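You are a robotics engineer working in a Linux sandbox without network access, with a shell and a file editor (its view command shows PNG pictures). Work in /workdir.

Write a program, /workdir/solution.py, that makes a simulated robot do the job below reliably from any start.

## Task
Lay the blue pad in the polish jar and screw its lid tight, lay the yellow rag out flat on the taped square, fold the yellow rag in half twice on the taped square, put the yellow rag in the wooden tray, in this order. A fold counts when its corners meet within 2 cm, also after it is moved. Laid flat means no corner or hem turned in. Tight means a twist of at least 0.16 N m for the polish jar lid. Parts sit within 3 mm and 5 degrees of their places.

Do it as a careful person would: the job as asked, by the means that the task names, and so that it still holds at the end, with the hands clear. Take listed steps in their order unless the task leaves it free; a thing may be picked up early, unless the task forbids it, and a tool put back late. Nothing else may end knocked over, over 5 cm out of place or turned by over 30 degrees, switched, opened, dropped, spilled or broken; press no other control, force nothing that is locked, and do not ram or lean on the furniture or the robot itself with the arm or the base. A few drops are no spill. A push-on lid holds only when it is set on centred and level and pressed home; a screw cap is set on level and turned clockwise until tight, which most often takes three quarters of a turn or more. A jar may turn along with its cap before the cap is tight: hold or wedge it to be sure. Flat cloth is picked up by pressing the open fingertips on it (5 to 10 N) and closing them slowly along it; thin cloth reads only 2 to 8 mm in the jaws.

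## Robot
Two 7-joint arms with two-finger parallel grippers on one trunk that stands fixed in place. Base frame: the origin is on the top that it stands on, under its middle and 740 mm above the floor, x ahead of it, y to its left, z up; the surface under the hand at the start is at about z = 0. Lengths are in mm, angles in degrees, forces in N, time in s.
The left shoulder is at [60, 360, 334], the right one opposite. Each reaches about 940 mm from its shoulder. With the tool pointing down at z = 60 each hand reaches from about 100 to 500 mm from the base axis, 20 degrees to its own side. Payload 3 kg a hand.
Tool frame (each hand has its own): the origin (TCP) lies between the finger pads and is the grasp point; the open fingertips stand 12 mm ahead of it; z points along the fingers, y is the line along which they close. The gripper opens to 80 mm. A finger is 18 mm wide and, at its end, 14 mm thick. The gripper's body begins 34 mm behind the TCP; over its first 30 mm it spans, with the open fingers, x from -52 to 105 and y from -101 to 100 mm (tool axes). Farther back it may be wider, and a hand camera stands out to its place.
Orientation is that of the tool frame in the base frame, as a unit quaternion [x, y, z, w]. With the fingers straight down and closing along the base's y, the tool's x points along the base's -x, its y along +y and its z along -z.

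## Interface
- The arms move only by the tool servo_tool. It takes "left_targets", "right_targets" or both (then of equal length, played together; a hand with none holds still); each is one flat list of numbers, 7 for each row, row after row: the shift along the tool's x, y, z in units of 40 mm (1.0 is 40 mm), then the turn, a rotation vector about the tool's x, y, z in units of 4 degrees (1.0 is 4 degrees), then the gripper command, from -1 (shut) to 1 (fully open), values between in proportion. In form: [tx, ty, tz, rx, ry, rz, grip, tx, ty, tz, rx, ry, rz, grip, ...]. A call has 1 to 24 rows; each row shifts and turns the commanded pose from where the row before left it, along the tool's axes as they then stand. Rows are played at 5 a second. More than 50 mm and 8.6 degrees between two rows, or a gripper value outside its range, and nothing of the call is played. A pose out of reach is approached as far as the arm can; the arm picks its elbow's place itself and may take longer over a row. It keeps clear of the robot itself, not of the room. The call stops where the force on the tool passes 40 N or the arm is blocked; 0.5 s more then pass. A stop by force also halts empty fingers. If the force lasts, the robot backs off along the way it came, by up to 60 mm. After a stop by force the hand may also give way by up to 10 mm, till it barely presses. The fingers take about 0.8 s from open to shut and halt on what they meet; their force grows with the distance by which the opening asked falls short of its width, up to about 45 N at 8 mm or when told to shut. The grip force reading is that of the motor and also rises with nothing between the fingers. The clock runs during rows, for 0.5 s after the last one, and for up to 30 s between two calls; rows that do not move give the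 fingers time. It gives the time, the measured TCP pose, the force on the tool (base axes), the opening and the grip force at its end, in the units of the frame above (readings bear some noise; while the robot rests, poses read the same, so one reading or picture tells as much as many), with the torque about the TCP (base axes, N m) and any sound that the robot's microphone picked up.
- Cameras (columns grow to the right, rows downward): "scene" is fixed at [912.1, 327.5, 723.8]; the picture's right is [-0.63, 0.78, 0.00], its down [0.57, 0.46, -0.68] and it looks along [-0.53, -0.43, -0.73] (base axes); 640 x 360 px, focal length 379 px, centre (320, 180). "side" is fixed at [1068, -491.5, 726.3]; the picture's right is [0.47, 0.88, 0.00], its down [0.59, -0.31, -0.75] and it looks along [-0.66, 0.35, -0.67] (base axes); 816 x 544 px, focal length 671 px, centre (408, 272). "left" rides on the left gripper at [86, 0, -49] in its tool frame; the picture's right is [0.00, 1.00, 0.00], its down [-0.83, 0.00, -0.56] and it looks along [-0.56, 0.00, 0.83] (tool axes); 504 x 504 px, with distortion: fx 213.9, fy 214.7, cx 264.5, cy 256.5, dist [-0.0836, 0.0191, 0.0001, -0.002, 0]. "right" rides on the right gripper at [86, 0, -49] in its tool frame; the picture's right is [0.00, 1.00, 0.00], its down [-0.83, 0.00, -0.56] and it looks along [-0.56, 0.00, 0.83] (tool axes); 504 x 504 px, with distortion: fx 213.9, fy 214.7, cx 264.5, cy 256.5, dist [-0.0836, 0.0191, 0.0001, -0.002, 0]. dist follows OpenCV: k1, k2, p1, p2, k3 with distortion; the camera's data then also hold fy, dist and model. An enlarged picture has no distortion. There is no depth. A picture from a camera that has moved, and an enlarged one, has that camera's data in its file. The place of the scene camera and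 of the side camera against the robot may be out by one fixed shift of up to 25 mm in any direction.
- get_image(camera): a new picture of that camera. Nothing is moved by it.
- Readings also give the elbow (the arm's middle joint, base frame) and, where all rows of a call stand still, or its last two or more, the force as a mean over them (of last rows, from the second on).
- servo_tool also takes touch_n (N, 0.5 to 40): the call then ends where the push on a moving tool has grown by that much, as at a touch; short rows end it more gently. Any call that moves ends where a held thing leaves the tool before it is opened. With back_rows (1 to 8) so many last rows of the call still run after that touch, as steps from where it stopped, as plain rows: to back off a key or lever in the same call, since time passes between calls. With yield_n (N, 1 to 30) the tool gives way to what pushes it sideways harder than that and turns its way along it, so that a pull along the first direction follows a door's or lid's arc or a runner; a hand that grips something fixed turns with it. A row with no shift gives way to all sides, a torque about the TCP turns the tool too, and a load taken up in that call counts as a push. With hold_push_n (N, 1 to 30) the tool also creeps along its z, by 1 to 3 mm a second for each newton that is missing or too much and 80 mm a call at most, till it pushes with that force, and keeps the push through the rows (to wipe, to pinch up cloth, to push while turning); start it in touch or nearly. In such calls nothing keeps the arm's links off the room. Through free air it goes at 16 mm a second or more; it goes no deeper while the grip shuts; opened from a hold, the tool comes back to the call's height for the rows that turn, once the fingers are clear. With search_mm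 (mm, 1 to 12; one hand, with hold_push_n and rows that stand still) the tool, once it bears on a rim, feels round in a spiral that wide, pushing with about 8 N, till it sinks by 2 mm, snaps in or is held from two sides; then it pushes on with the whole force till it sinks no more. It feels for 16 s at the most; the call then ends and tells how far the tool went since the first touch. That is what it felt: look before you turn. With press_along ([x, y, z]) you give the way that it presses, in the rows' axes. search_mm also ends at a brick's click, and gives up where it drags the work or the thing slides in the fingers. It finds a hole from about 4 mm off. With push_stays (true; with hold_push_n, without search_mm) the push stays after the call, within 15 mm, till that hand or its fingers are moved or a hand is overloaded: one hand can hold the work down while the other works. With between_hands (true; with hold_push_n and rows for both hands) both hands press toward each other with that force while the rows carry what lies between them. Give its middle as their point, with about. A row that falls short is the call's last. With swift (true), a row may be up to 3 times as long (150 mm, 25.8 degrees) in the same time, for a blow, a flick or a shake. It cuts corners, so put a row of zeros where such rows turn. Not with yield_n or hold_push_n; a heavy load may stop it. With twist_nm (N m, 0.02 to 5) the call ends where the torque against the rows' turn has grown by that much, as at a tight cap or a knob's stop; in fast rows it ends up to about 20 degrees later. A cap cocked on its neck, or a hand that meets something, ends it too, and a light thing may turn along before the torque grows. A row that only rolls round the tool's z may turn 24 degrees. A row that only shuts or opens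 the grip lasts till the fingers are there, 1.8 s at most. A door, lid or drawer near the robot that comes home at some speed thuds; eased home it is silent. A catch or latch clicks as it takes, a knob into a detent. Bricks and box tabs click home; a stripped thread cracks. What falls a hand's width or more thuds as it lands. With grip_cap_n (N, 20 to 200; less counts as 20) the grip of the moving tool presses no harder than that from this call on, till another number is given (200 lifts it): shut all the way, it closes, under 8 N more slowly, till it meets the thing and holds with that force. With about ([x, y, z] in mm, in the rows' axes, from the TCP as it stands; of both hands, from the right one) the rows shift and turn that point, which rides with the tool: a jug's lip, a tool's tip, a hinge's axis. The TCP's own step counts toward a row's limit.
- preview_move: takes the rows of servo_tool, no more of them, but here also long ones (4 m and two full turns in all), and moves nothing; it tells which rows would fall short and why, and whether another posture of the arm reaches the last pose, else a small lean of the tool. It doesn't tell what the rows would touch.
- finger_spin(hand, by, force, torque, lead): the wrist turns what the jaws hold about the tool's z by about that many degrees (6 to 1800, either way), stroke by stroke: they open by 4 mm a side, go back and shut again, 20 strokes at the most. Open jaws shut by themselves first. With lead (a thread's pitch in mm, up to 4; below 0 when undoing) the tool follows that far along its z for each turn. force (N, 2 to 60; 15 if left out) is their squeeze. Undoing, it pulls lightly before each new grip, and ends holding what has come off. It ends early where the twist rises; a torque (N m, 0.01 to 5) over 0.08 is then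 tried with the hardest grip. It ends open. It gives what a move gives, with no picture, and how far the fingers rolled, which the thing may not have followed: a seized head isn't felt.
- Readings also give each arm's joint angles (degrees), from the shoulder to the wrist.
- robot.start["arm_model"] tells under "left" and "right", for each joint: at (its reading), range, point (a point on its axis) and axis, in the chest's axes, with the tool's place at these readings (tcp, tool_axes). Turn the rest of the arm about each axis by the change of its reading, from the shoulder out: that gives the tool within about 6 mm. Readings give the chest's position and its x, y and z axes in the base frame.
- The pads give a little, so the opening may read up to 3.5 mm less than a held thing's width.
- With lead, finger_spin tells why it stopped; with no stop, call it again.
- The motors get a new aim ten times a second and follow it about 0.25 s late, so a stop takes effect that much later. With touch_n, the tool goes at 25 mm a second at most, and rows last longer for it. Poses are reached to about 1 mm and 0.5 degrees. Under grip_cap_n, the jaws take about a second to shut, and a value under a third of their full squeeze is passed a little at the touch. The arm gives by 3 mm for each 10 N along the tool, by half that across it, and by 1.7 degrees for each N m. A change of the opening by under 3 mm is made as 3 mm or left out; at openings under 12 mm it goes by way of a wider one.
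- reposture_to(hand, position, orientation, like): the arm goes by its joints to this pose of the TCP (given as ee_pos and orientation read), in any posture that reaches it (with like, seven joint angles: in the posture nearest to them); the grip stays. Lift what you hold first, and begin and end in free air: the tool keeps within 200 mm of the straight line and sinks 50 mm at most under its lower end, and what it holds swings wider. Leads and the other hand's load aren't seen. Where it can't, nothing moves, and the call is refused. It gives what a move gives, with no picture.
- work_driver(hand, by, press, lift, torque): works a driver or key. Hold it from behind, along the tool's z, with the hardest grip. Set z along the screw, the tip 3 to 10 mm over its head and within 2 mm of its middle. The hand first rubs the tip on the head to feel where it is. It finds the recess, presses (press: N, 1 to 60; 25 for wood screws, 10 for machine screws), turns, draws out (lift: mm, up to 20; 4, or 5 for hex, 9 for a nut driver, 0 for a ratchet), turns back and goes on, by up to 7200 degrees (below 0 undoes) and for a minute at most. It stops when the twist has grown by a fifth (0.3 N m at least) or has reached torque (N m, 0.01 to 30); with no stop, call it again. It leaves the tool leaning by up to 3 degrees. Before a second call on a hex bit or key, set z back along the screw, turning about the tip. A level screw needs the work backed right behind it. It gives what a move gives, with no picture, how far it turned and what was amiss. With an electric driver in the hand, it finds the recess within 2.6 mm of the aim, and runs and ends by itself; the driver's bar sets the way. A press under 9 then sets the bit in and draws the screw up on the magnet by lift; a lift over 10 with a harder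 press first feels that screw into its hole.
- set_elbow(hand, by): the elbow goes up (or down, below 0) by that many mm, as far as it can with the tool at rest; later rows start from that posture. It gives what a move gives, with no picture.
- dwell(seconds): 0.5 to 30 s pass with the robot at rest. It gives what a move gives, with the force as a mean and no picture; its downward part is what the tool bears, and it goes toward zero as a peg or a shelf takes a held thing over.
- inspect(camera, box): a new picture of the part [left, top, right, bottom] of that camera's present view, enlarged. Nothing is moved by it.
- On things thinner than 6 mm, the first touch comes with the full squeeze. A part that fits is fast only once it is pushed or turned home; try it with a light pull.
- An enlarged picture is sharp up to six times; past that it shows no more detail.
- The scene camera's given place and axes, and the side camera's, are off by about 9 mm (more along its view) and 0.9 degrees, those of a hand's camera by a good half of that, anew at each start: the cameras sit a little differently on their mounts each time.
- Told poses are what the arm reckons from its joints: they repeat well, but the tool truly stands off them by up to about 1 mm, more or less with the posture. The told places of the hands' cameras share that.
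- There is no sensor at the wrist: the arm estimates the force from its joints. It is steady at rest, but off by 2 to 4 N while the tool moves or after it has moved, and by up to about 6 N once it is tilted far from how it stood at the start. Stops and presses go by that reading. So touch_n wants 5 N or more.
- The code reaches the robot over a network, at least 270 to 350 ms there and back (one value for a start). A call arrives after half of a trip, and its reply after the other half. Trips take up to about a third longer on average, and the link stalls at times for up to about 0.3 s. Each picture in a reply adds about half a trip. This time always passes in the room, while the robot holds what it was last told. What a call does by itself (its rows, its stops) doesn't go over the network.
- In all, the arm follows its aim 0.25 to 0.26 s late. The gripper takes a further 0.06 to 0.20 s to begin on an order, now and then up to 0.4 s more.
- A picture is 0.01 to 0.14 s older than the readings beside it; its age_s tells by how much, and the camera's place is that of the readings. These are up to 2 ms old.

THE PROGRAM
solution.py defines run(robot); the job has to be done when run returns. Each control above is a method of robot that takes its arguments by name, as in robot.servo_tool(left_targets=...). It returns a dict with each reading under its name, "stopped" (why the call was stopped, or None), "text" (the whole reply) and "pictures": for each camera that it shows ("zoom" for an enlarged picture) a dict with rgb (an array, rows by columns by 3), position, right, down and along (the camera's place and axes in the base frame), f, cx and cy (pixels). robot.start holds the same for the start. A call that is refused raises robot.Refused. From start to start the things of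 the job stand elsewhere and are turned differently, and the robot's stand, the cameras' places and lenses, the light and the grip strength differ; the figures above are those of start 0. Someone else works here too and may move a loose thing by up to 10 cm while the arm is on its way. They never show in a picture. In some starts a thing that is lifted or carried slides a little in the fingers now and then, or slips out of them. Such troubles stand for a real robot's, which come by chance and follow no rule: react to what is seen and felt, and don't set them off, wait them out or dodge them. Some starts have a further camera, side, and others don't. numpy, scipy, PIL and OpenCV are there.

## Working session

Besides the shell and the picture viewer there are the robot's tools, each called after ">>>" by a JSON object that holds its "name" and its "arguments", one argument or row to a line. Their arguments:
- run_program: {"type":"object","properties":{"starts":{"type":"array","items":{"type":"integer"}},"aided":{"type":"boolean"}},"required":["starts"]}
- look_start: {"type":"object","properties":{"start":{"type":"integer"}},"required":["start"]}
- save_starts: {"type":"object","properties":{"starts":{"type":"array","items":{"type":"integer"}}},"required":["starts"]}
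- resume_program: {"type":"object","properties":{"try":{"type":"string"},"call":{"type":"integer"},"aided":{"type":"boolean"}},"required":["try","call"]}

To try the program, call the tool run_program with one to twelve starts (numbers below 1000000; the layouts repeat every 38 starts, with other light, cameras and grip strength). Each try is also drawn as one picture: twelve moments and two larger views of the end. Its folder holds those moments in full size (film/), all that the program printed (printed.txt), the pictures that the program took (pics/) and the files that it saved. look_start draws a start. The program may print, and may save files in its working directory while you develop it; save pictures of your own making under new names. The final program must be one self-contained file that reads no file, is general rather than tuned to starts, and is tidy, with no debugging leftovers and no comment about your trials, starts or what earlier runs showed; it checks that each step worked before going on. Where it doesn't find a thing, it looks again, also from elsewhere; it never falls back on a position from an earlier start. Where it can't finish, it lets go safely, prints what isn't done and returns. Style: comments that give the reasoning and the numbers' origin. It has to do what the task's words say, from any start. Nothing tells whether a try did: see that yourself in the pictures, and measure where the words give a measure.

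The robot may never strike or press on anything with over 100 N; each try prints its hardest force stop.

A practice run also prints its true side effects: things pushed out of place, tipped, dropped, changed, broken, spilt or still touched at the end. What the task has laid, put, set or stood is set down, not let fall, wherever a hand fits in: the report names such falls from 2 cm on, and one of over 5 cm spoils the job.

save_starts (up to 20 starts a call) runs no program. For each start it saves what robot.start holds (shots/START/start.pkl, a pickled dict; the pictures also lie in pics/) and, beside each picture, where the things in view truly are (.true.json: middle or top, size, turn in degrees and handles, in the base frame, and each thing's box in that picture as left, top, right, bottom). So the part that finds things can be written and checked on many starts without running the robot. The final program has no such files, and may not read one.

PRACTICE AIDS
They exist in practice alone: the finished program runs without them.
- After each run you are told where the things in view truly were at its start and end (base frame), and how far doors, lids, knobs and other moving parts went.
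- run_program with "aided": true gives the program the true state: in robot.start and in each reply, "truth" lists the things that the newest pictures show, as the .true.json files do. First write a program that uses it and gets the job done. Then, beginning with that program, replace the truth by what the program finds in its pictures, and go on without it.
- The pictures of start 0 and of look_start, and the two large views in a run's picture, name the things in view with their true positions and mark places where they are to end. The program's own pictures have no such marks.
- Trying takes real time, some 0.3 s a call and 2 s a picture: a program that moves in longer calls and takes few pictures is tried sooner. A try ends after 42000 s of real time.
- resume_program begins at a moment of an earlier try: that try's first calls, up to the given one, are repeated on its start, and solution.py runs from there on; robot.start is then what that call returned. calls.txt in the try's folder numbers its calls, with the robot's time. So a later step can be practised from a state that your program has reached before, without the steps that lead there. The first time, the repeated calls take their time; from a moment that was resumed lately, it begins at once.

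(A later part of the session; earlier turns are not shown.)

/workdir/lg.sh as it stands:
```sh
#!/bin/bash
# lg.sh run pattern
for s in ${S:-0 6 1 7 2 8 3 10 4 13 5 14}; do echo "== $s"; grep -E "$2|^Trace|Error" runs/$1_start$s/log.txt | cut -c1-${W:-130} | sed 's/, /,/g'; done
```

>>> {"name": "run_program", "arguments": {
  "starts": [0,1,2,3,4,5,6,7,8,10,13,14],
  "aided": true
}}

```text
start 0: the program ran to its end; ended at 155 s after 61 calls; force stops 4, the hardest at 40 N; side effects: none; picture: runs/023_start0/film.png
truly, at the start (base frame, mm): polish jar middle [467.0, 188.0, 38.0], turned 161.0 degrees; blue polish pad middle [542.0, 163.0, 20.0], turned 161.0 degrees; polish jar lid middle [649.0, 168.0, 16.0], turned 90.0 degrees; yellow rag middle [472.0, -135.0, 19.0], its own corners [[579.0, -167.0, 1.0], [546.0, -86.0, 1.0], [496.0, -42.0, 24.0], [334.0, -226.0, 2.0]], 29% lying open; taped square top [480.0, -140.0, 0.0], turned 90.0 degrees; wooden tray top [545.0, -499.0, 6.0], turned 83.0 degrees; polish board middle [542.0, 163.0, 6.0], turned 161.0 degrees; wooden tray middle [545.0, -499.0, 20.0], turned 83.0 degrees
truly, at the end (base frame, mm): polish jar middle [467.0, 188.0, 38.0], turned 161.0 degrees; blue polish pad middle [542.0, 163.0, 20.0], turned 161.0 degrees; polish jar lid middle [649.0, 168.0, 16.0], turned 90.0 degrees; yellow rag middle [468.0, -179.0, 11.0], its own corners [[436.0, -285.0, 1.0], [625.0, -221.0, 21.0], [308.0, -240.0, 1.0], [443.0, -289.0, 4.0]], 30% lying open; taped square top [480.0, -140.0, 0.0], turned 90.0 degrees; wooden tray top [545.0, -499.0, 6.0], turned 83.0 degrees; polish board middle [542.0, 163.0, 6.0], turned 161.0 degrees; wooden tray middle [545.0, -499.0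, 20.0], turned 83.0 degrees

start 1: the program ran to its end; ended at 139 s after 53 calls; force stops 2, the hardest at 40 N; side effects: none; picture: runs/023_start1/film.png
truly, at the start (base frame, mm): polish jar middle [427.0, 193.0, 38.0], turned 164.0 degrees; blue polish pad middle [635.0, 179.0, 15.0], turned 50.0 degrees; polish jar lid middle [605.0, 108.0, 15.0], turned 114.0 degrees; yellow rag middle [472.0, -135.0, 19.0], its own corners [[579.0, -167.0, 1.0], [546.0, -86.0, 1.0], [496.0, -42.0, 24.0], [334.0, -226.0, 2.0]], 29% lying open; taped square top [480.0, -140.0, 0.0], turned 90.0 degrees; wooden tray top [479.0, -508.0, 6.0], turned 102.0 degrees; polish board middle [504.0, 171.0, 6.0], turned 164.0 degrees; wooden tray middle [479.0, -508.0, 20.0], turned 102.0 degrees
truly, at the end (base frame, mm): polish jar middle [427.0, 193.0, 38.0], turned 164.0 degrees; blue polish pad middle [635.0, 179.0, 15.0], turned 50.0 degrees; polish jar lid middle [605.0, 108.0, 15.0], turned 114.0 degrees; yellow rag middle [488.0, -113.0, 5.0], its own corners [[399.0, -184.0, 1.0], [404.0, -185.0, 2.0], [402.0, -199.0, 1.0], [425.0, -218.0, 7.0]], 28% lying open; taped square top [480.0, -140.0, 0.0], turned 90.0 degrees; wooden tray top [479.0, -508.0, 6.0], turned 102.0 degrees; polish board middle [504.0, 171.0, 6.0], turned 164.0 degrees; wooden tray middle [479.0, -508.0, 20.0], turned 102.0 degrees

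start 2: the program ran to its end; ended at 82 s after 26 calls; force stops 0; side effects: none; picture: runs/023_start2/film.png
truly, at the start (base frame, mm): polish jar middle [461.0, 175.0, 38.0], turned 174.0 degrees; blue polish pad middle [541.0, 166.0, 20.0], turned 174.0 degrees; polish jar lid middle [622.0, 178.0, 19.0], turned -51.0 degrees; yellow rag middle [472.0, -135.0, 19.0], its own corners [[579.0, -167.0, 1.0], [546.0, -86.0, 1.0], [496.0, -42.0, 24.0], [334.0, -226.0, 2.0]], 29% lying open; taped square top [480.0, -140.0, 0.0], turned 90.0 degrees; wooden tray top [473.0, -491.0, 6.0], turned 90.0 degrees; polish board middle [541.0, 166.0, 6.0], turned 174.0 degrees; wooden tray middle [473.0, -491.0, 20.0], turned 90.0 degrees
truly, at the end (base frame, mm): polish jar middle [461.0, 175.0, 38.0], turned 174.0 degrees; blue polish pad middle [541.0, 166.0, 20.0], turned 174.0 degrees; polish jar lid middle [622.0, 178.0, 19.0], turned -51.0 degrees; yellow rag middle [483.0, -157.0, 3.0], its own corners [[663.0, -243.0, 3.0], [668.0, -234.0, 1.0], [296.0, -235.0, 1.0], [290.0, -197.0, 2.0]], 51% lying open; taped square top [480.0, -140.0, 0.0], turned 90.0 degrees; wooden tray top [473.0, -491.0, 6.0], turned 90.0 degrees; polish board middle [541.0, 166.0, 6.0], turned 174.0 degrees; wooden tray middle [473.0, -491.0, 20.0], turned 90.0 degrees

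start 3: the program ran to its end; ended at 154 s after 76 calls; force stops 0; side effects: none; picture: runs/023_start3/film.png
truly, at the start (base frame, mm): polish jar middle [451.0, 167.0, 38.0], turned 174.0 degrees; blue polish pad middle [530.0, 159.0, 20.0], turned 174.0 degrees; polish jar lid middle [632.0, 188.0, 16.0], turned -35.0 degrees; yellow rag middle [472.0, -135.0, 19.0], its own corners [[579.0, -167.0, 1.0], [546.0, -86.0, 1.0], [496.0, -42.0, 24.0], [334.0, -226.0, 2.0]], 29% lying open; taped square top [480.0, -140.0, 0.0], turned 90.0 degrees; wooden tray top [524.0, -503.0, 6.0], turned 92.0 degrees; polish board middle [530.0, 159.0, 6.0], turned 174.0 degrees; wooden tray middle [524.0, -503.0, 20.0], turned 92.0 degrees
truly, at the end (base frame, mm): polish jar middle [451.0, 167.0, 38.0], turned 174.0 degrees; blue polish pad middle [530.0, 159.0, 20.0], turned 174.0 degrees; polish jar lid middle [632.0, 188.0, 16.0], turned -35.0 degrees; yellow rag middle [555.0, -21.0, 8.0], its own corners [[702.0, -117.0, 3.0], [636.0, 100.0, 1.0], [329.0, 19.0, 7.0], [594.0, 47.0, 1.0]], 39% lying open; taped square top [480.0, -140.0, 0.0], turned 90.0 degrees; wooden tray top [524.0, -503.0, 6.0], turned 92.0 degrees; polish board middle [530.0, 159.0, 6.0], turned 174.0 degrees

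start 4: the program ran to its end; ended at 128 s after 47 calls; force stops 1, the hardest at 40 N; side effects: none; picture: runs/023_start4/film.png
truly, at the start (base frame, mm): polish jar middle [424.0, 187.0, 38.0], turned 173.0 degrees; blue polish pad middle [504.0, 177.0, 20.0], turned 173.0 degrees; polish jar lid middle [605.0, 199.0, 17.0], turned -16.0 degrees; yellow rag middle [472.0, -135.0, 19.0], its own corners [[579.0, -167.0, 1.0], [546.0, -86.0, 1.0], [496.0, -42.0, 24.0], [334.0, -226.0, 2.0]], 29% lying open; taped square top [480.0, -140.0, 0.0], turned 90.0 degrees; wooden tray top [534.0, -507.0, 6.0], turned 85.0 degrees; polish board middle [504.0, 177.0, 6.0], turned 173.0 degrees; wooden tray middle [534.0, -507.0, 20.0], turned 85.0 degrees
truly, at the end (base frame, mm): polish jar middle [424.0, 187.0, 38.0], turned 173.0 degrees; blue polish pad middle [504.0, 177.0, 20.0], turned 173.0 degrees; polish jar lid middle [605.0, 199.0, 17.0], turned -16.0 degrees; yellow rag middle [481.0, -90.0, 11.0], its own corners [[409.0, -193.0, 1.0], [439.0, -82.0, 1.0], [397.0, -114.0, 1.0], [401.0, -188.0, 6.0]], 29% lying open; taped square top [480.0, -140.0, 0.0], turned 90.0 degrees; wooden tray top [534.0, -507.0, 6.0], turned 85.0 degrees; polish board middle [504.0, 177.0, 6.0], turned 173.0 degrees; wooden tray middle [534.0, -507.0, 20.0], turned 85.0 degrees

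start 5: the program ran to its end; ended at 117 s after 44 calls; force stops 0; side effects: none; picture: runs/023_start5/film.png
truly, at the start (base frame, mm): polish jar middle [460.0, 180.0, 38.0], turned 164.0 degrees; blue polish pad middle [537.0, 157.0, 20.0], turned 164.0 degrees; polish jar lid middle [650.0, 158.0, 15.0], turned -65.0 degrees; yellow rag middle [472.0, -135.0, 19.0], its own corners [[579.0, -167.0, 1.0], [546.0, -86.0, 1.0], [496.0, -42.0, 24.0], [334.0, -226.0, 2.0]], 29% lying open; taped square top [480.0, -140.0, 0.0], turned 90.0 degrees; wooden tray top [474.0, -490.0, 6.0], turned 93.0 degrees; polish board middle [537.0, 157.0, 6.0], turned 164.0 degrees; wooden tray middle [474.0, -490.0, 20.0], turned 93.0 degrees
truly, at the end (base frame, mm): polish jar middle [460.0, 180.0, 38.0], turned 164.0 degrees; blue polish pad middle [537.0, 157.0, 20.0], turned 164.0 degrees; polish jar lid middle [650.0, 158.0, 15.0], turned -65.0 degrees; yellow rag middle [458.0, -64.0, 13.0], its own corners [[379.0, -14.0, 3.0], [390.0, -13.0, 1.0], [348.0, -120.0, 2.0], [387.0, -158.0, 5.0]], 23% lying open; taped square top [480.0, -140.0, 0.0], turned 90.0 degrees; wooden tray top [474.0, -490.0, 6.0], turned 93.0 degrees; polish board middle [537.0, 157.0, 6.0], turned 164.0 degrees; wooden tray middle [474.0, -490.0, 20.0], turned 93.0 degrees

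start 6: the program ran to its end; ended at 174 s after 63 calls; force stops 2, the hardest at 40 N; side effects: none; picture: runs/023_start6/film.png
truly, at the start (base frame, mm): polish jar middle [465.0, 148.0, 38.0], turned -163.0 degrees; blue polish pad middle [541.0, 171.0, 20.0], turned -163.0 degrees; polish jar lid middle [646.0, 196.0, 19.0], turned 62.0 degrees; yellow rag middle [472.0, -135.0, 19.0], its own corners [[579.0, -167.0, 1.0], [546.0, -86.0, 1.0], [496.0, -42.0, 24.0], [334.0, -226.0, 2.0]], 29% lying open; taped square top [480.0, -140.0, 0.0], turned 90.0 degrees; wooden tray top [526.0, -499.0, 6.0], turned 98.0 degrees; polish board middle [541.0, 171.0, 6.0], turned -163.0 degrees; wooden tray middle [526.0, -499.0, 20.0], turned 98.0 degrees
truly, at the end (base frame, mm): polish jar middle [465.0, 148.0, 38.0], turned -163.0 degrees; blue polish pad middle [541.0, 171.0, 20.0], turned -163.0 degrees; polish jar lid middle [646.0, 196.0, 19.0], turned 62.0 degrees; yellow rag middle [468.0, -153.0, 16.0], its own corners [[411.0, -247.0, 1.0], [543.0, -35.0, 13.0], [331.0, -244.0, 3.0], [417.0, -202.0, 14.0]], 25% lying open; taped square top [480.0, -140.0, 0.0], turned 90.0 degrees; wooden tray top [526.0, -499.0, 6.0], turned 98.0 degrees; polish board middle [541.0, 171.0, 6.0], turned -163.0 degrees; wooden tray middle [526.0, -499.0, 20.0], turned 98.0 degrees

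start 7: the program ran to its end; ended at 130 s after 44 calls; force stops 4, the hardest at 40 N; side effects: none; picture: runs/023_start7/film.png
truly, at the start (base frame, mm): polish jar middle [433.0, 179.0, 38.0], turned 180.0 degrees; blue polish pad middle [513.0, 178.0, 20.0], turned 180.0 degrees; polish jar lid middle [633.0, 178.0, 18.0], turned -163.0 degrees; yellow rag middle [472.0, -135.0, 19.0], its own corners [[579.0, -167.0, 1.0], [546.0, -86.0, 1.0], [496.0, -42.0, 24.0], [334.0, -226.0, 2.0]], 29% lying open; taped square top [480.0, -140.0, 0.0], turned 90.0 degrees; wooden tray top [570.0, -493.0, 6.0], turned 87.0 degrees; polish board middle [513.0, 178.0, 6.0], turned 180.0 degrees; wooden tray middle [570.0, -493.0, 20.0], turned 87.0 degrees
truly, at the end (base frame, mm): polish jar middle [433.0, 179.0, 38.0], turned 180.0 degrees; blue polish pad middle [513.0, 178.0, 20.0], turned 180.0 degrees; polish jar lid middle [633.0, 178.0, 18.0], turned -163.0 degrees; yellow rag middle [485.0, -160.0, 3.0], its own corners [[662.0, -243.0, 2.0], [678.0, -231.0, 1.0], [306.0, -252.0, 1.0], [287.0, -196.0, 2.0]], 53% lying open; taped square top [480.0, -140.0, 0.0], turned 90.0 degrees; wooden tray top [570.0, -493.0, 6.0], turned 87.0 degrees; polish board middle [513.0, 178.0, 6.0], turned 180.0 degrees; wooden tray middle [570.0, -493.0, 20.0], turned 87.0 degrees

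start 8: the program ran to its end; ended at 110 s after 37 calls; force stops 1, the hardest at 40 N; side effects: none; picture: runs/023_start8/film.png
truly, at the start (base frame, mm): polish jar middle [427.0, 191.0, 38.0], turned 173.0 degrees; blue polish pad middle [506.0, 181.0, 20.0], turned 173.0 degrees; polish jar lid middle [618.0, 124.0, 14.0], turned 142.0 degrees; yellow rag middle [472.0, -135.0, 19.0], its own corners [[579.0, -167.0, 1.0], [546.0, -86.0, 1.0], [496.0, -42.0, 24.0], [334.0, -226.0, 2.0]], 29% lying open; taped square top [480.0, -140.0, 0.0], turned 90.0 degrees; wooden tray top [561.0, -490.0, 6.0], turned 86.0 degrees; polish board middle [506.0, 181.0, 6.0], turned 173.0 degrees; wooden tray middle [561.0, -490.0, 20.0], turned 86.0 degrees
truly, at the end (base frame, mm): polish jar middle [427.0, 191.0, 38.0], turned 173.0 degrees; blue polish pad middle [506.0, 181.0, 20.0], turned 173.0 degrees; polish jar lid middle [618.0, 124.0, 14.0], turned 142.0 degrees; yellow rag middle [576.0, -184.0, 12.0], its own corners [[722.0, -217.0, 10.0], [689.0, -242.0, 44.0], [506.0, -12.0, 1.0], [417.0, -314.0, 1.0]], 49% lying open; taped square top [480.0, -140.0, 0.0], turned 90.0 degrees; wooden tray top [561.0, -490.0, 6.0], turned 86.0 degrees; polish board middle [506.0, 181.0, 6.0], turned 173.0 degrees; wooden tray middle [561.0, -490.0, 20.0], turned 86.0 degrees

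start 10: the program ran to its end; ended at 106 s after 39 calls; force stops 2, the hardest at 40 N; side effects: none; picture: runs/023_start10/film.png
truly, at the start (base frame, mm): polish jar middle [503.0, 168.0, 38.0], turned -175.0 degrees; blue polish pad middle [583.0, 175.0, 20.0], turned -175.0 degrees; polish jar lid middle [662.0, 182.0, 19.0], turned -175.0 degrees; yellow rag middle [472.0, -135.0, 19.0], its own corners [[579.0, -167.0, 1.0], [546.0, -86.0, 1.0], [496.0, -42.0, 24.0], [334.0, -226.0, 2.0]], 29% lying open; taped square top [480.0, -140.0, 0.0], turned 90.0 degrees; wooden tray top [567.0, -492.0, 6.0], turned 91.0 degrees; polish board middle [583.0, 175.0, 6.0], turned -175.0 degrees; wooden tray middle [567.0, -492.0, 20.0], turned 91.0 degrees
truly, at the end (base frame, mm): polish jar middle [503.0, 168.0, 38.0], turned -175.0 degrees; blue polish pad middle [583.0, 175.0, 20.0], turned -175.0 degrees; polish jar lid middle [662.0, 182.0, 19.0], turned -175.0 degrees; yellow rag middle [564.0, -188.0, 11.0], its own corners [[733.0, -206.0, 1.0], [688.0, -223.0, 1.0], [529.0, -49.0, 1.0], [419.0, -315.0, 3.0]], 45% lying open; taped square top [480.0, -140.0, 0.0], turned 90.0 degrees; wooden tray top [567.0, -492.0, 6.0], turned 91.0 degrees; polish board middle [583.0, 175.0, 6.0], turned -175.0 degrees; wooden tray middle [567.0, -492.0, 20.0], turned 91.0 degrees

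start 13: the program ran to its end; ended at 165 s after 65 calls; force stops 4, the hardest at 40 N; side effects: none; picture: runs/023_start13/film.png
truly, at the start (base frame, mm): polish jar middle [629.0, 94.0, 33.0], turned 82.0 degrees; blue polish pad middle [534.0, 183.0, 20.0], turned 163.0 degrees; polish jar lid middle [662.0, 181.0, 14.0], turned -101.0 degrees; yellow rag middle [472.0, -135.0, 19.0], its own corners [[579.0, -167.0, 1.0], [546.0, -86.0, 1.0], [496.0, -42.0, 24.0], [334.0, -226.0, 2.0]], 29% lying open; taped square top [480.0, -140.0, 0.0], turned 90.0 degrees; wooden tray top [498.0, -505.0, 6.0], turned 80.0 degrees; polish board middle [534.0, 183.0, 6.0], turned 163.0 degrees; wooden tray middle [498.0, -505.0, 20.0], turned 80.0 degrees
truly, at the end (base frame, mm): polish jar middle [629.0, 94.0, 33.0], turned 82.0 degrees; blue polish pad middle [534.0, 183.0, 20.0], turned 163.0 degrees; polish jar lid middle [662.0, 181.0, 14.0], turned -101.0 degrees; yellow rag middle [478.0, -103.0, 9.0], its own corners [[412.0, -187.0, 1.0], [447.0, -42.0, 1.0], [351.0, -164.0, 1.0], [408.0, -219.0, 1.0]], 33% lying open; taped square top [480.0, -140.0, 0.0], turned 90.0 degrees; wooden tray top [498.0, -505.0, 6.0], turned 80.0 degrees; polish board middle [534.0, 183.0, 6.0], turned 163.0 degrees; wooden tray middle [498.0, -505.0, 20.0], turned 80.0 degrees

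start 14: the program ran to its end; ended at 125 s after 48 calls; force stops 0; side effects: none; picture: runs/023_start14/film.png
truly, at the start (base frame, mm): polish jar middle [446.0, 176.0, 38.0], turned 172.0 degrees; blue polish pad middle [526.0, 166.0, 20.0], turned 172.0 degrees; polish jar lid middle [610.0, 171.0, 19.0], turned 82.0 degrees; yellow rag middle [472.0, -135.0, 19.0], its own corners [[579.0, -167.0, 1.0], [546.0, -86.0, 1.0], [496.0, -42.0, 24.0], [334.0, -226.0, 2.0]], 29% lying open; taped square top [480.0, -140.0, 0.0], turned 90.0 degrees; wooden tray top [477.0, -493.0, 6.0], turned 93.0 degrees; polish board middle [526.0, 166.0, 6.0], turned 172.0 degrees; wooden tray middle [477.0, -493.0, 20.0], turned 93.0 degrees
truly, at the end (base frame, mm): polish jar middle [446.0, 176.0, 38.0], turned 172.0 degrees; blue polish pad middle [526.0, 166.0, 20.0], turned 172.0 degrees; polish jar lid middle [610.0, 171.0, 19.0], turned 82.0 degrees; yellow rag middle [476.0, -72.0, 9.0], its own corners [[422.0, -202.0, 1.0], [442.0, 15.0, 1.0], [388.0, -98.0, 1.0], [401.0, -187.0, 5.0]], 33% lying open; taped square top [480.0, -140.0, 0.0], turned 90.0 degrees; wooden tray top [477.0, -493.0, 6.0], turned 93.0 degrees; polish board middle [526.0, 166.0, 6.0], turned 172.0 degrees; wooden tray middle [477.0, -493.0, 20.0], turned 93.0 degrees
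```

```bash
cd /workdir; ./lg.sh 023 "^(VAR|FLAT|EXP|P2 |F1 free|F2 (hang|free))|P2 held|STOP"
```

```text
== 0
VAR d 17 tilt 20
   STOP 11 l z14.1 F1.1 w52.0 g0.0 r z13.9 F7.8 w44.0 g0.0 row 1 (right hand): the force on the to 
   STOP 30 l z19.2 F-1.3 w2.8 g44.6 r z14.2 F7.5 w44.2 g0.0 row 8 (right hand): the force on the to 
   STOP 48 l z19.3 F0.0 w2.8 g45.3 r z15.5 F1.7 w43.8 g0.1 row 9 (right hand): the force on the to 
   STOP 53 l z19.2 F-0.9 w2.8 g45.1 r z14.1 F3.9 w43.8 g0.1 row 8 (right hand): the force on the to 
FLAT [[654,-318,1],[647,14,1],[289,9,12],[314,-301,1]] top 23.0 [332,311,340,358,490,458]
F1 free [[665,-240,2],[658,-231,1],[286,-233,1],[289,-238,5]] top 16.0 [11,7,376,372,379,369]
EXP [[662,-240,2],[655,-231,1],[289,-234,1],[293,-239,5]] top 15.0 [11,8,369,366,373,362]
   P2 held r w1.8 l w0.0
P2 [[641,-252,1],[640,-242,1],[296,-241,1],[306,-250,5]] top 18.0 [10,14,335,344,345,334]
F2 hang [[358,-255,48],[639,-239,9],[295,-241,1],[382,-218,39]] top 213.0 [284,98,45,344,80,260]
F2 free [[436,-285,1],[625,-221,21],[308,-240,1],[443,-289,4]] top 46.0 [201,144,9,318,136,195]
== 6
VAR d 17 tilt 20
   STOP 30 l z18.2 F0.1 w3.4 g8.0 r z14.3 F3.5 w34.4 g0.1 row 1 (right hand): the force on the to 
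   STOP 36 l z18.2 F0.3 w3.4 g6.6 r z14.2 F1.9 w28.5 g0.1 row 2 (right hand): the force on the to 
FLAT [[643,-338,1],[659,-7,1],[295,9,14],[287,-307,1]] top 23.0 [331,316,357,365,492,478]
F1 free [[672,-240,2],[658,-236,1],[287,-196,3],[296,-220,2]] top 44.0 [15,26,377,373,388,362]
EXP [[670,-240,2],[656,-237,1],[289,-198,3],[298,-221,1]] top 34.0 [14,25,372,369,383,358]
   P2 held r w1.9 l w0.0
P2 [[659,-236,3],[652,-232,1],[295,-205,3],[351,-242,1]] top 38.0 [8,67,308,358,365,301]
F2 hang [[381,-216,22],[609,-131,5],[278,-215,4],[374,-172,54]] top 222.0 [244,116,55,341,105,244]
F2 free [[411,-247,1],[543,-35,13],[331,-244,3],[417,-202,14]] top 55.0 [250,96,47,298,80,209]
== 1
VAR d 25 tilt 20
   STOP 10 l z14.1 F1.7 w60.0 g0.2 r z14.3 F5.5 w44.0 g0.0 row 8 (right hand): the force on the to 
FLAT [[660,-306,1],[643,24,1],[313,27,1],[287,-287,2]] top 26.0 [330,315,373,330,481,473]
F1 free [[668,-240,1],[648,-235,1],[278,-221,1],[292,-239,6]] top 25.0 [21,23,376,370,390,356]
EXP [[663,-241,2],[646,-234,1],[282,-222,1],[298,-241,6]] top 25.0 [18,25,365,364,381,348]
   STOP 106 l z14.9 F0.3 w28.4 g0.2 r z18.3 F2.1 w28.4 g0.0 row 4 (right hand): the force on the to 
   P2 held r w4.0 l w2.0
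P2 [[650,-230,2],[638,-229,1],[297,-214,1],[314,-234,5]] top 29.0 [12,27,336,341,353,324]
F2 hang [[444,-164,19],[429,-168,29],[417,-185,32],[394,-206,55]] top 216.0 [18,39,75,21,37,58]
F2 free [[399,-184,1],[404,-185,2],[402,-199,1],[425,-218,7]] top 25.0 [5,30,43,14,15,39]
== 7
VAR d 25 tilt 20
   STOP 23 l z18.4 F-1.5 w3.5 g7.6 r z14.3 F1.0 w2.0 g0.0 row 5 (right hand): the force on the to 
   STOP 28 l z18.4 F-1.3 w3.5 g7.0 r z14.3 F1.9 w36.3 g0.0 row 1 (right hand): the force on the to 
   STOP 48 l z18.8 F-0.7 w3.5 g6.9 r z15.2 F0.6 w44.2 g0.2 row 9 (right hand): the force on the to 
   STOP 53 l z18.8 F-0.4 w3.5 g7.2 r z13.9 F7.5 w44.2 g0.1 row 8 (right hand): the force on the to 
FLAT [[659,-326,1],[653,5,1],[298,-11,15],[284,-312,1]] top 32.0 [331,302,375,356,479,486]
F1 free [[662,-243,2],[678,-231,1],[306,-252,1],[287,-196,2]] top 22.0 [20,59,378,373,356,393]
== 2
VAR d 17 tilt 10
FLAT [[658,-319,1],[652,13,1],[307,11,20],[284,-304,1]] top 21.0 [332,316,374,346,482,486]
F1 free [[663,-243,3],[668,-234,1],[296,-235,1],[290,-197,2]] top 23.0 [10,38,376,372,367,380]
== 8
VAR d 17 tilt 10
   STOP 27 l z18.8 F-0.8 w3.7 g4.1 r z14.0 F3.8 w36.3 g0.0 row 1 (right hand): the force on the to 
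FLAT [[662,-321,1],[654,10,1],[295,-5,9],[294,-312,1]] top 20.0 [331,307,368,359,484,483]
F1 free [[722,-217,10],[689,-242,44],[506,-12,1],[417,-314,1]] top 51.0 [54,315,320,297,298,285]
== 3
VAR d 25 tilt 10
FLAT [[702,-117,3],[636,100,1],[329,19,7],[594,47,1]] top 25.0 [227,267,196,318,397,68]
   STOP 85 l z70.7 F-1.9 w39.6 g0.1 r z71.4 F-0.9 w39.9 g0.1 row 2 (left hand): the arm was blocked  
   STOP 93 l z65.5 F-1.8 w39.6 g0.0 r z67.8 F-0.8 w39.9 g0.1 row 4 (left hand): the arm was blocked  
   STOP 99 l z62.0 F-0.1 w39.6 g0.1 r z66.4 F-2.3 w39.9 g0.1 row 5 (left hand): the arm was blocked  
   STOP up 100 l z61.8 F-2.1 w0.0 g23.0 r z66.5 F-2.3 w0.0 g23.0 row 2 (left hand): the arm was blocked  
   STOP up 102 l z61.7 F-0.2 w0.0 g22.8 r z66.5 F-2.7 w0.0 g22.9 row 2 (left hand): the arm was blocked  
   STOP up 103 l z61.1 F1.0 w0.0 g23.2 r z66.6 F-2.6 w0.0 g22.8 row 3 (left hand): the arm was blocked  
   STOP 111 l z53.6 F-1.0 w39.9 g0.1 r z63.1 F-1.0 w39.9 g0.0 row 6 (left hand): the arm was blocked  
   STOP 119 l z48.7 F-0.2 w39.9 g0.0 r z61.1 F-1.6 w39.9 g0.0 row 3 (left hand): the arm was blocked  
   STOP 125 l z48.1 F-0.6 w39.9 g0.0 r z61.3 F-0.4 w39.9 g0.0 row 3 (left hand): the arm was blocked  
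   STOP up 126 l z48.0 F0.1 w0.0 g22.7 r z61.2 F-0.3 w0.0 g22.8 row 2 (left hand): the arm was blocked  
   STOP up 127 l z47.9 F-0.3 w0.0 g22.8 r z61.2 F-1.0 w0.0 g23.1 row 2 (left hand): the arm was blocked  
   STOP up 128 l z48.0 F-0.1 w0.0 g22.6 r z61.2 F-1.0 w0.0 g23.2 row 1 (left hand): the arm was blocked  
   STOP 134 l z47.0 F0.4 w39.9 g0.1 r z60.1 F-1.0 w39.9 g0.1 row 2 (right hand): the arm was blocked 
   STOP 140 l z44.3 F-1.3 w39.9 g0.0 r z58.7 F0.5 w39.9 g0.0 row 4 (left hand): the arm was blocked  
   STOP 147 l z41.7 F0.2 w39.9 g0.0 r z57.5 F0.3 w39.9 g0.1 row 4 (left hand): the arm was blocked  
   STOP up 148 l z41.6 F0.0 w0.0 g17.4 r z57.2 F0.1 w0.0 g22.2 row 1 (left hand): the arm was blocked  
   STOP up 149 l z41.3 F-1.5 w0.0 g22.4 r z56.8 F0.6 w0.0 g23.4 row 2 (left hand): the arm was blocked  
   STOP up 150 l z41.1 F-1.3 w0.0 g23.2 r z56.6 F0.7 w0.0 g22.5 row 1 (left hand): the arm was blocked  
Traceback (most recent call last):
AssertionError: pre
== 10
VAR d 25 tilt 10
   STOP 26 l z18.6 F-0.7 w3.4 g10.0 r z13.8 F4.3 w44.0 g0.0 row 1 (right hand): the force on the to 
   STOP 31 l z18.6 F-0.1 w3.4 g10.1 r z14.8 F0.9 w44.0 g0.1 row 7 (right hand): the force on the to 
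FLAT [[649,-327,1],[652,4,1],[290,6,13],[283,-304,1]] top 20.0 [331,310,367,362,490,481]
F1 free [[733,-206,1],[688,-223,1],[529,-49,1],[419,-315,3]] top 57.0 [48,288,332,236,257,284]
== 4
VAR d 17 tilt 0
   STOP 10 l z13.9 F-0.3 w52.0 g0.0 r z14.1 F3.4 w43.9 g0.2 row 1 (right hand): the force on the to 
FLAT [[657,-330,1],[673,2,1],[310,31,1],[284,-290,5]] top 14.0 [332,322,375,364,501,486]
F1 free [[678,-240,2],[670,-233,1],[297,-234,3],[302,-239,6]] top 16.0 [11,8,376,373,381,368]
EXP [[675,-241,2],[668,-233,1],[299,-235,3],[305,-240,6]] top 15.0 [11,8,370,369,376,363]
   P2 held r w2.0 l w4.4
P2 [[635,-257,1],[662,-229,1],[309,-230,3],[317,-235,7]] top 21.0 [39,10,319,353,327,345]
F2 hang [[421,-196,33],[463,-89,1],[418,-107,1],[390,-191,33]] top 218.0 [119,94,31,48,95,129]
F2 free [[409,-193,1],[439,-82,1],[397,-114,1],[401,-188,6]] top 40.0 [115,74,11,53,80,113]
== 13
VAR d 17 tilt 0
   STOP 20 l z19.5 F-0.2 w3.2 g11.1 r z13.9 F5.1 w43.9 g0.1 row 8 (right hand): the force on the to 
   STOP 28 l z19.5 F-0.4 w3.2 g10.6 r z14.2 F2.1 w2.5 g5.2 row 5 (right hand): the force on the to 
   STOP 42 l z19.4 F-0.2 w3.2 g10.7 r z13.9 F8.7 w43.9 g0.1 row 9 (right hand): the force on the to 
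   STOP 47 l z19.4 F-0.5 w3.2 g11.0 r z14.1 F7.0 w43.9 g0.6 row 8 (right hand): the force on the to 
FLAT [[635,-345,1],[654,-15,1],[298,10,14],[302,-302,1]] top 33.0 [331,312,336,357,490,454]
F1 free [[663,-241,3],[665,-231,1],[293,-233,1],[310,-216,3]] top 33.0 [10,24,354,372,370,355]
EXP [[663,-241,3],[665,-231,1],[293,-233,1],[310,-216,3]] top 33.0 [10,24,354,372,370,355]
   P2 held r w2.5 l w5.0
P2 [[649,-238,3],[660,-227,1],[306,-237,1],[321,-218,3]] top 29.0 [16,24,329,354,343,339]
F2 hang [[422,-189,34],[415,-62,1],[390,-158,1],[390,-208,35]] top 217.0 [131,60,37,99,55,152]
F2 free [[412,-187,1],[447,-42,1],[351,-164,1],[408,-219,1]] top 31.0 [149,79,32,155,65,181]
== 5
VAR d 25 tilt 0
FLAT [[661,-319,1],[655,13,1],[288,13,10],[287,-315,7]] top 10.0 [332,328,374,367,499,493]
F1 free [[673,-239,2],[668,-232,1],[294,-237,2],[296,-242,7]] top 13.0 [9,7,377,374,379,372]
EXP [[670,-237,2],[665,-231,1],[298,-235,3],[299,-241,8]] top 11.0 [8,8,371,367,372,366]
   P2 held r w0.0 l w1.7
P2 [[667,-221,2],[661,-216,1],[302,-220,3],[303,-225,7]] top 20.0 [8,6,364,359,365,358]
F2 hang [[420,-24,3],[438,-17,1],[319,-97,1],[367,-133,1]] top 216.0 [19,60,121,143,125,136]
F2 free [[379,-14,3],[390,-13,1],[348,-120,2],[387,-158,5]] top 44.0 [11,55,144,115,110,145]
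== 14
VAR d 25 tilt 0
FLAT [[660,-305,1],[645,23,1],[282,9,1],[288,-318,8]] top 16.0 [328,327,372,363,491,494]
F1 free [[671,-241,2],[665,-234,1],[294,-234,1],[294,-243,5]] top 15.0 [9,10,377,371,377,371]
EXP [[666,-239,2],[660,-232,1],[298,-232,1],[299,-240,7]] top 13.0 [9,10,367,362,368,361]
   P2 held r w2.2 l w7.8
P2 [[650,-235,2],[648,-230,1],[305,-228,1],[313,-238,5]] top 19.0 [5,13,337,343,345,335]
F2 hang [[411,-184,33],[451,-5,1],[382,-97,1],[367,-176,37]] top 219.0 [186,88,45,115,97,194]
F2 free [[422,-202,1],[442,15,1],[388,-98,1],[401,-187,5]] top 44.0 [218,90,26,125,109,206]
```

```bash
cd /workdir && ls && ls src && wc -l src/*.py && cat b.sh lg.sh && cat src/head.py src/geo.py src/view.py src/rig.py
```

```text
b.sh
build.sh
cams.py
devlib.py
lg.sh
mock.py
mont.py
pics
runs
shots
solution.py
src
start0
strip.py
summ.py
t_cal.py
t_rag.py
vis.py
zm.sh
core0.py
dev.py
e1.py
e10.py
e12.py
e13.py
e2.py
e3.py
e4.py
e5.py
e6.py
e7.py
e7a.py
e8.py
e9.py
eyes.py
geo.py
head.py
m10.py
m11.py
m12.py
m13.py
m14.py
m15.py
ragsee.py
rig.py
tape.py
view.py
   76 src/core0.py
   11 src/dev.py
   22 src/e1.py
   54 src/e10.py
   43 src/e12.py
   28 src/e13.py
   18 src/e2.py
   32 src/e3.py
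   16 src/e4.py
   52 src/e5.py
   49 src/e6.py
   90 src/e7.py
   14 src/e7a.py
   16 src/e8.py
   89 src/e9.py
   39 src/eyes.py
   38 src/geo.py
    6 src/head.py
   44 src/m10.py
   82 src/m11.py
   46 src/m12.py
   34 src/m13.py
   26 src/m14.py
   21 src/m15.py
   31 src/ragsee.py
   87 src/rig.py
  116 src/tape.py
   67 src/view.py
 1247 total
#!/bin/bash
# b.sh part... : dev build with the common parts
cd /workdir; F=""; for n in head geo view tape rig eyes ragsee dev "$@"; do F="$F src/$n.py"; done; cat $F > solution.py; python mock.py ${M:-0}; tail -${T:-3} /tmp/mock_start${M:-0}/log.txt | cut -c1-150
#!/bin/bash
# lg.sh run pattern
for s in ${S:-0 6 1 7 2 8 3 10 4 13 5 14}; do echo "== $s"; grep -E "$2|^Trace|Error" runs/$1_start$s/log.txt | cut -c1-${W:-130} | sed 's/, /,/g'; done
import cv2
import numpy as np
from scipy import ndimage
from scipy.optimize import least_squares
from scipy.spatial.transform import Rotation as Rot

HANDS = ("left", "right")
UP = np.array([0.0, 0.0, 1.0])


def heading(degrees):
    """Unit vectors on the table for these angles from the x axis."""
    radians = np.radians(degrees)
    return np.stack([np.cos(radians), np.sin(radians)], -1)


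def bearing(vector):
    return float(np.degrees(np.arctan2(vector[1], vector[0])))


def wrap(degrees, middle=0.0):
    return (degrees - middle + 180) % 360 - 180 + middle


def length(vector):
    return float(np.linalg.norm(vector))


def unit(vector):
    return np.asarray(vector, float) / max(length(vector), 1e-9)


def at(xy, z):
    return np.array([xy[0], xy[1], z], float)


def turn(axis, degrees):
    return Rot.from_rotvec(unit(axis) * degrees, degrees=True).as_matrix()


def down(yaw, pitch=0.0):
    """The tool pointing down, with its camera on the side opposite to `yaw` and the jaws
    closing across it. A pitch above 0 tips the fingers toward the camera's side."""
    return turn(UP, yaw) @ turn((0, 1, 0), pitch) @ np.diag([-1.0, 1.0, -1.0])
class View:
    """One picture with its camera. `mount` (3 angles in degrees, 3 shifts in mm, in
    the camera's axes) corrects the told pose for the way the camera really sits."""

    def __init__(self, picture, mount=None):
        self.rgb = np.asarray(picture["rgb"], np.float32)
        self.told_axes = np.column_stack([picture[k] for k in ("right", "down", "along")])
        self.told_pos = np.array(picture["position"], float)
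        self.focal = np.array([picture["f"], picture.get("fy", picture["f"])], float)
        self.centre = np.array([picture["cx"], picture["cy"]], float)
        self.dist = np.array(picture.get("dist", np.zeros(5)), float)
        self.remount(np.zeros(6) if mount is None else mount)

    def remount(self, mount):
        self.axes = self.told_axes @ Rot.from_rotvec(mount[:3], degrees=True).as_matrix()
        self.pos = self.told_pos + self.told_axes @ mount[3:]

    def project(self, points):
        local = (np.asarray(points, float) - self.pos) @ self.axes
        depth = np.maximum(local[..., 2], 1e-3)
        x, y = local[..., 0] / depth, local[..., 1] / depth
        k1, k2, p1, p2, k3 = self.dist
        r2 = np.minimum(x * x + y * y, 6.0)  # the lens model holds only inside the picture
        k = 1 + k1 * r2 + k2 * r2 ** 2 + k3 * r2 ** 3
        bent = np.stack([x * k + 2 * p1 * x * y + p2 * (r2 + 2 * x * x),
                         y * k + p1 * (r2 + 2 * y * y) + 2 * p2 * x * y], -1)
        return np.clip(bent * self.focal + self.centre, -1e4, 1e4)

    def flat_pixels(self, pixels):
        """Pixels as directions [x, y, 1] in the camera's axes."""
        bent = ((np.asarray(pixels, float) - self.centre) / self.focal).reshape(-1, 1, 2)
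        flat = cv2.undistortPointsIter(bent, np.eye(3), self.dist, None, None,
                                       (cv2.TERM_CRITERIA_COUNT, 30, 0)).reshape(-1, 2)
        return np.column_stack([flat, np.ones(len(flat))])

    def on_plane(self, flat, z=0.0):
        rays = flat @ self.axes.T
        return self.pos + rays * ((z - self.pos[2]) / rays[:, 2:])

    def sample(self, points, image=None):
        """Colours at points of the room (rows x columns x 3); 0 outside the picture."""
        pixels = self.project(points).astype(np.float32)
        return cv2.remap(self.rgb if image is None else image, pixels[..., 0], pixels[..., 1],
                         cv2.INTER_LINEAR)

    def plan(self, grid, z=0.0, image=None):
        """The picture as seen from straight above, on a Grid at height z."""
        return self.sample(grid.points(z), image)


class Grid:
    """A raster on the table: rows run along x, columns along y."""

    def __init__(self, centre, half, step=1.0):
        self.step = step
        self.origin = np.asarray(centre, float)[:2] - half
        self.shape = tuple(np.broadcast_to(np.round(2 * np.asarray(half) / step), 2).astype(int))

    def points(self, z=0.0):
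        cells = np.stack(np.indices(self.shape), -1)
        return np.concatenate([self.place(cells), np.full(self.shape + (1,), z)], -1)

    def place(self, cells):
        return self.origin + np.asarray(cells, float) * self.step

    def cell(self, xy):
        return (np.asarray(xy, float)[..., :2] - self.origin) / self.step
# Joint 7 gives each hand about 330 degrees of yaw over the bench; these are the middles.
YAW_MIDDLE = {"left": -100.0, "right": 52.0}


class Rig:
    """The two arms, moved by goals in the base frame. A goal is (position, axes, opening);
    what is None or left out stays. Rows count from the pose last asked for, not from the
    measured one, so that pose is tracked here."""

    def __init__(self, robot):
        self.robot, self.now = robot, robot.start
        self.opening = {hand: self.width(hand) for hand in HANDS}
        self.aim = {}
        self.sync()

    def pos(self, hand):
        return np.array(self.now[hand + "_ee_pos"], float)

    def axes(self, hand):
        return Rot.from_quat(self.now[hand + "_orientation"]).as_matrix()

    def width(self, hand):
        return float(self.now[hand + "_width"])

    def force(self, hand):
        return np.array(self.now[hand + "_force"], float)

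    def sync(self, hands=HANDS):
        for hand in hands:
            self.aim[hand] = (self.pos(hand), self.axes(hand))

    @staticmethod
    def split(hand, axes):
        """An orientation as a yaw within the hand's range and a lean (rotation vector)."""
        yaw = wrap(bearing((axes[1, 1], -axes[0, 1])), YAW_MIDDLE[hand])
        return yaw, Rot.from_matrix(down(yaw).T @ axes).as_rotvec(degrees=True)

    def yaw(self, hand):
        return self.split(hand, self.aim[hand][1])[0]

    def play(self, paths, **options):
        """Plays poses (position, axes, opening), one a row. False if cut short."""
        for first in range(0, len(next(iter(paths.values()))), 24):
            targets = {}
            for hand, path in paths.items():
                rows = []
                for pos, axes, opening in path[first:first + 24]:
                    last_pos, last_axes = self.aim[hand]
                    rows += [*(last_axes.T @ (pos - last_pos) / 40),
                             *(Rot.from_matrix(last_axes.T @ axes).as_rotvec(degrees=True) / 4),
                             np.clip(opening / 40 - 1, -1, 1)]
                    self.aim[hand], self.opening[hand] = (pos, axes), opening
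                targets[hand + "_targets"] = [float(x) for x in rows]
            self.now = self.robot.servo_tool(**targets, **options)
            if self.now["stopped"] or "out of reach" in self.now["text"]:
                self.sync(paths)
                return False
        return True

    def follow(self, legs, **options):
        """Straight legs in one go. A leg maps hands to goals, and may give "step" (mm a
        row) and "rest" (rows of standing still at its end)."""
        hands = [hand for hand in HANDS if any(hand in leg for leg in legs)]
        last = {hand: (*self.aim[hand], self.opening[hand]) for hand in hands}
        paths = {hand: [] for hand in hands}
        for leg in legs:
            count, ends = 1, {}
            for hand in hands:
                goal = (*leg.get(hand, ()), None, None, None)
                pos, axes, opening = (old if new is None else new for old, new in zip(last[hand], goal))
                a, b = (np.r_[p, np.hstack(self.split(hand, r))] for p, r in (last[hand][:2], (pos, axes)))
                ends[hand] = (a, b, opening)
                # A row may be 50 mm and 8.6 degrees long.
                count = max(count, int(np.ceil(length(b[:3] - a[:3]) / leg.get("step", 45) - 1e-6)),
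                            int(np.ceil(length(b[3:] - a[3:]) / 7.5)))
            for hand, (a, b, opening) in ends.items():
                for share in np.minimum(np.arange(1, count + leg.get("rest", 0) + 1) / count, 1):
                    x = a + (b - a) * share
                    axes = down(x[3]) @ Rot.from_rotvec(x[4:], degrees=True).as_matrix()
                    paths[hand].append((x[:3], axes, opening))
                last[hand] = paths[hand][-1]
        return self.play(paths, **options)

    def move(self, **leg):
        return self.follow([leg])
```

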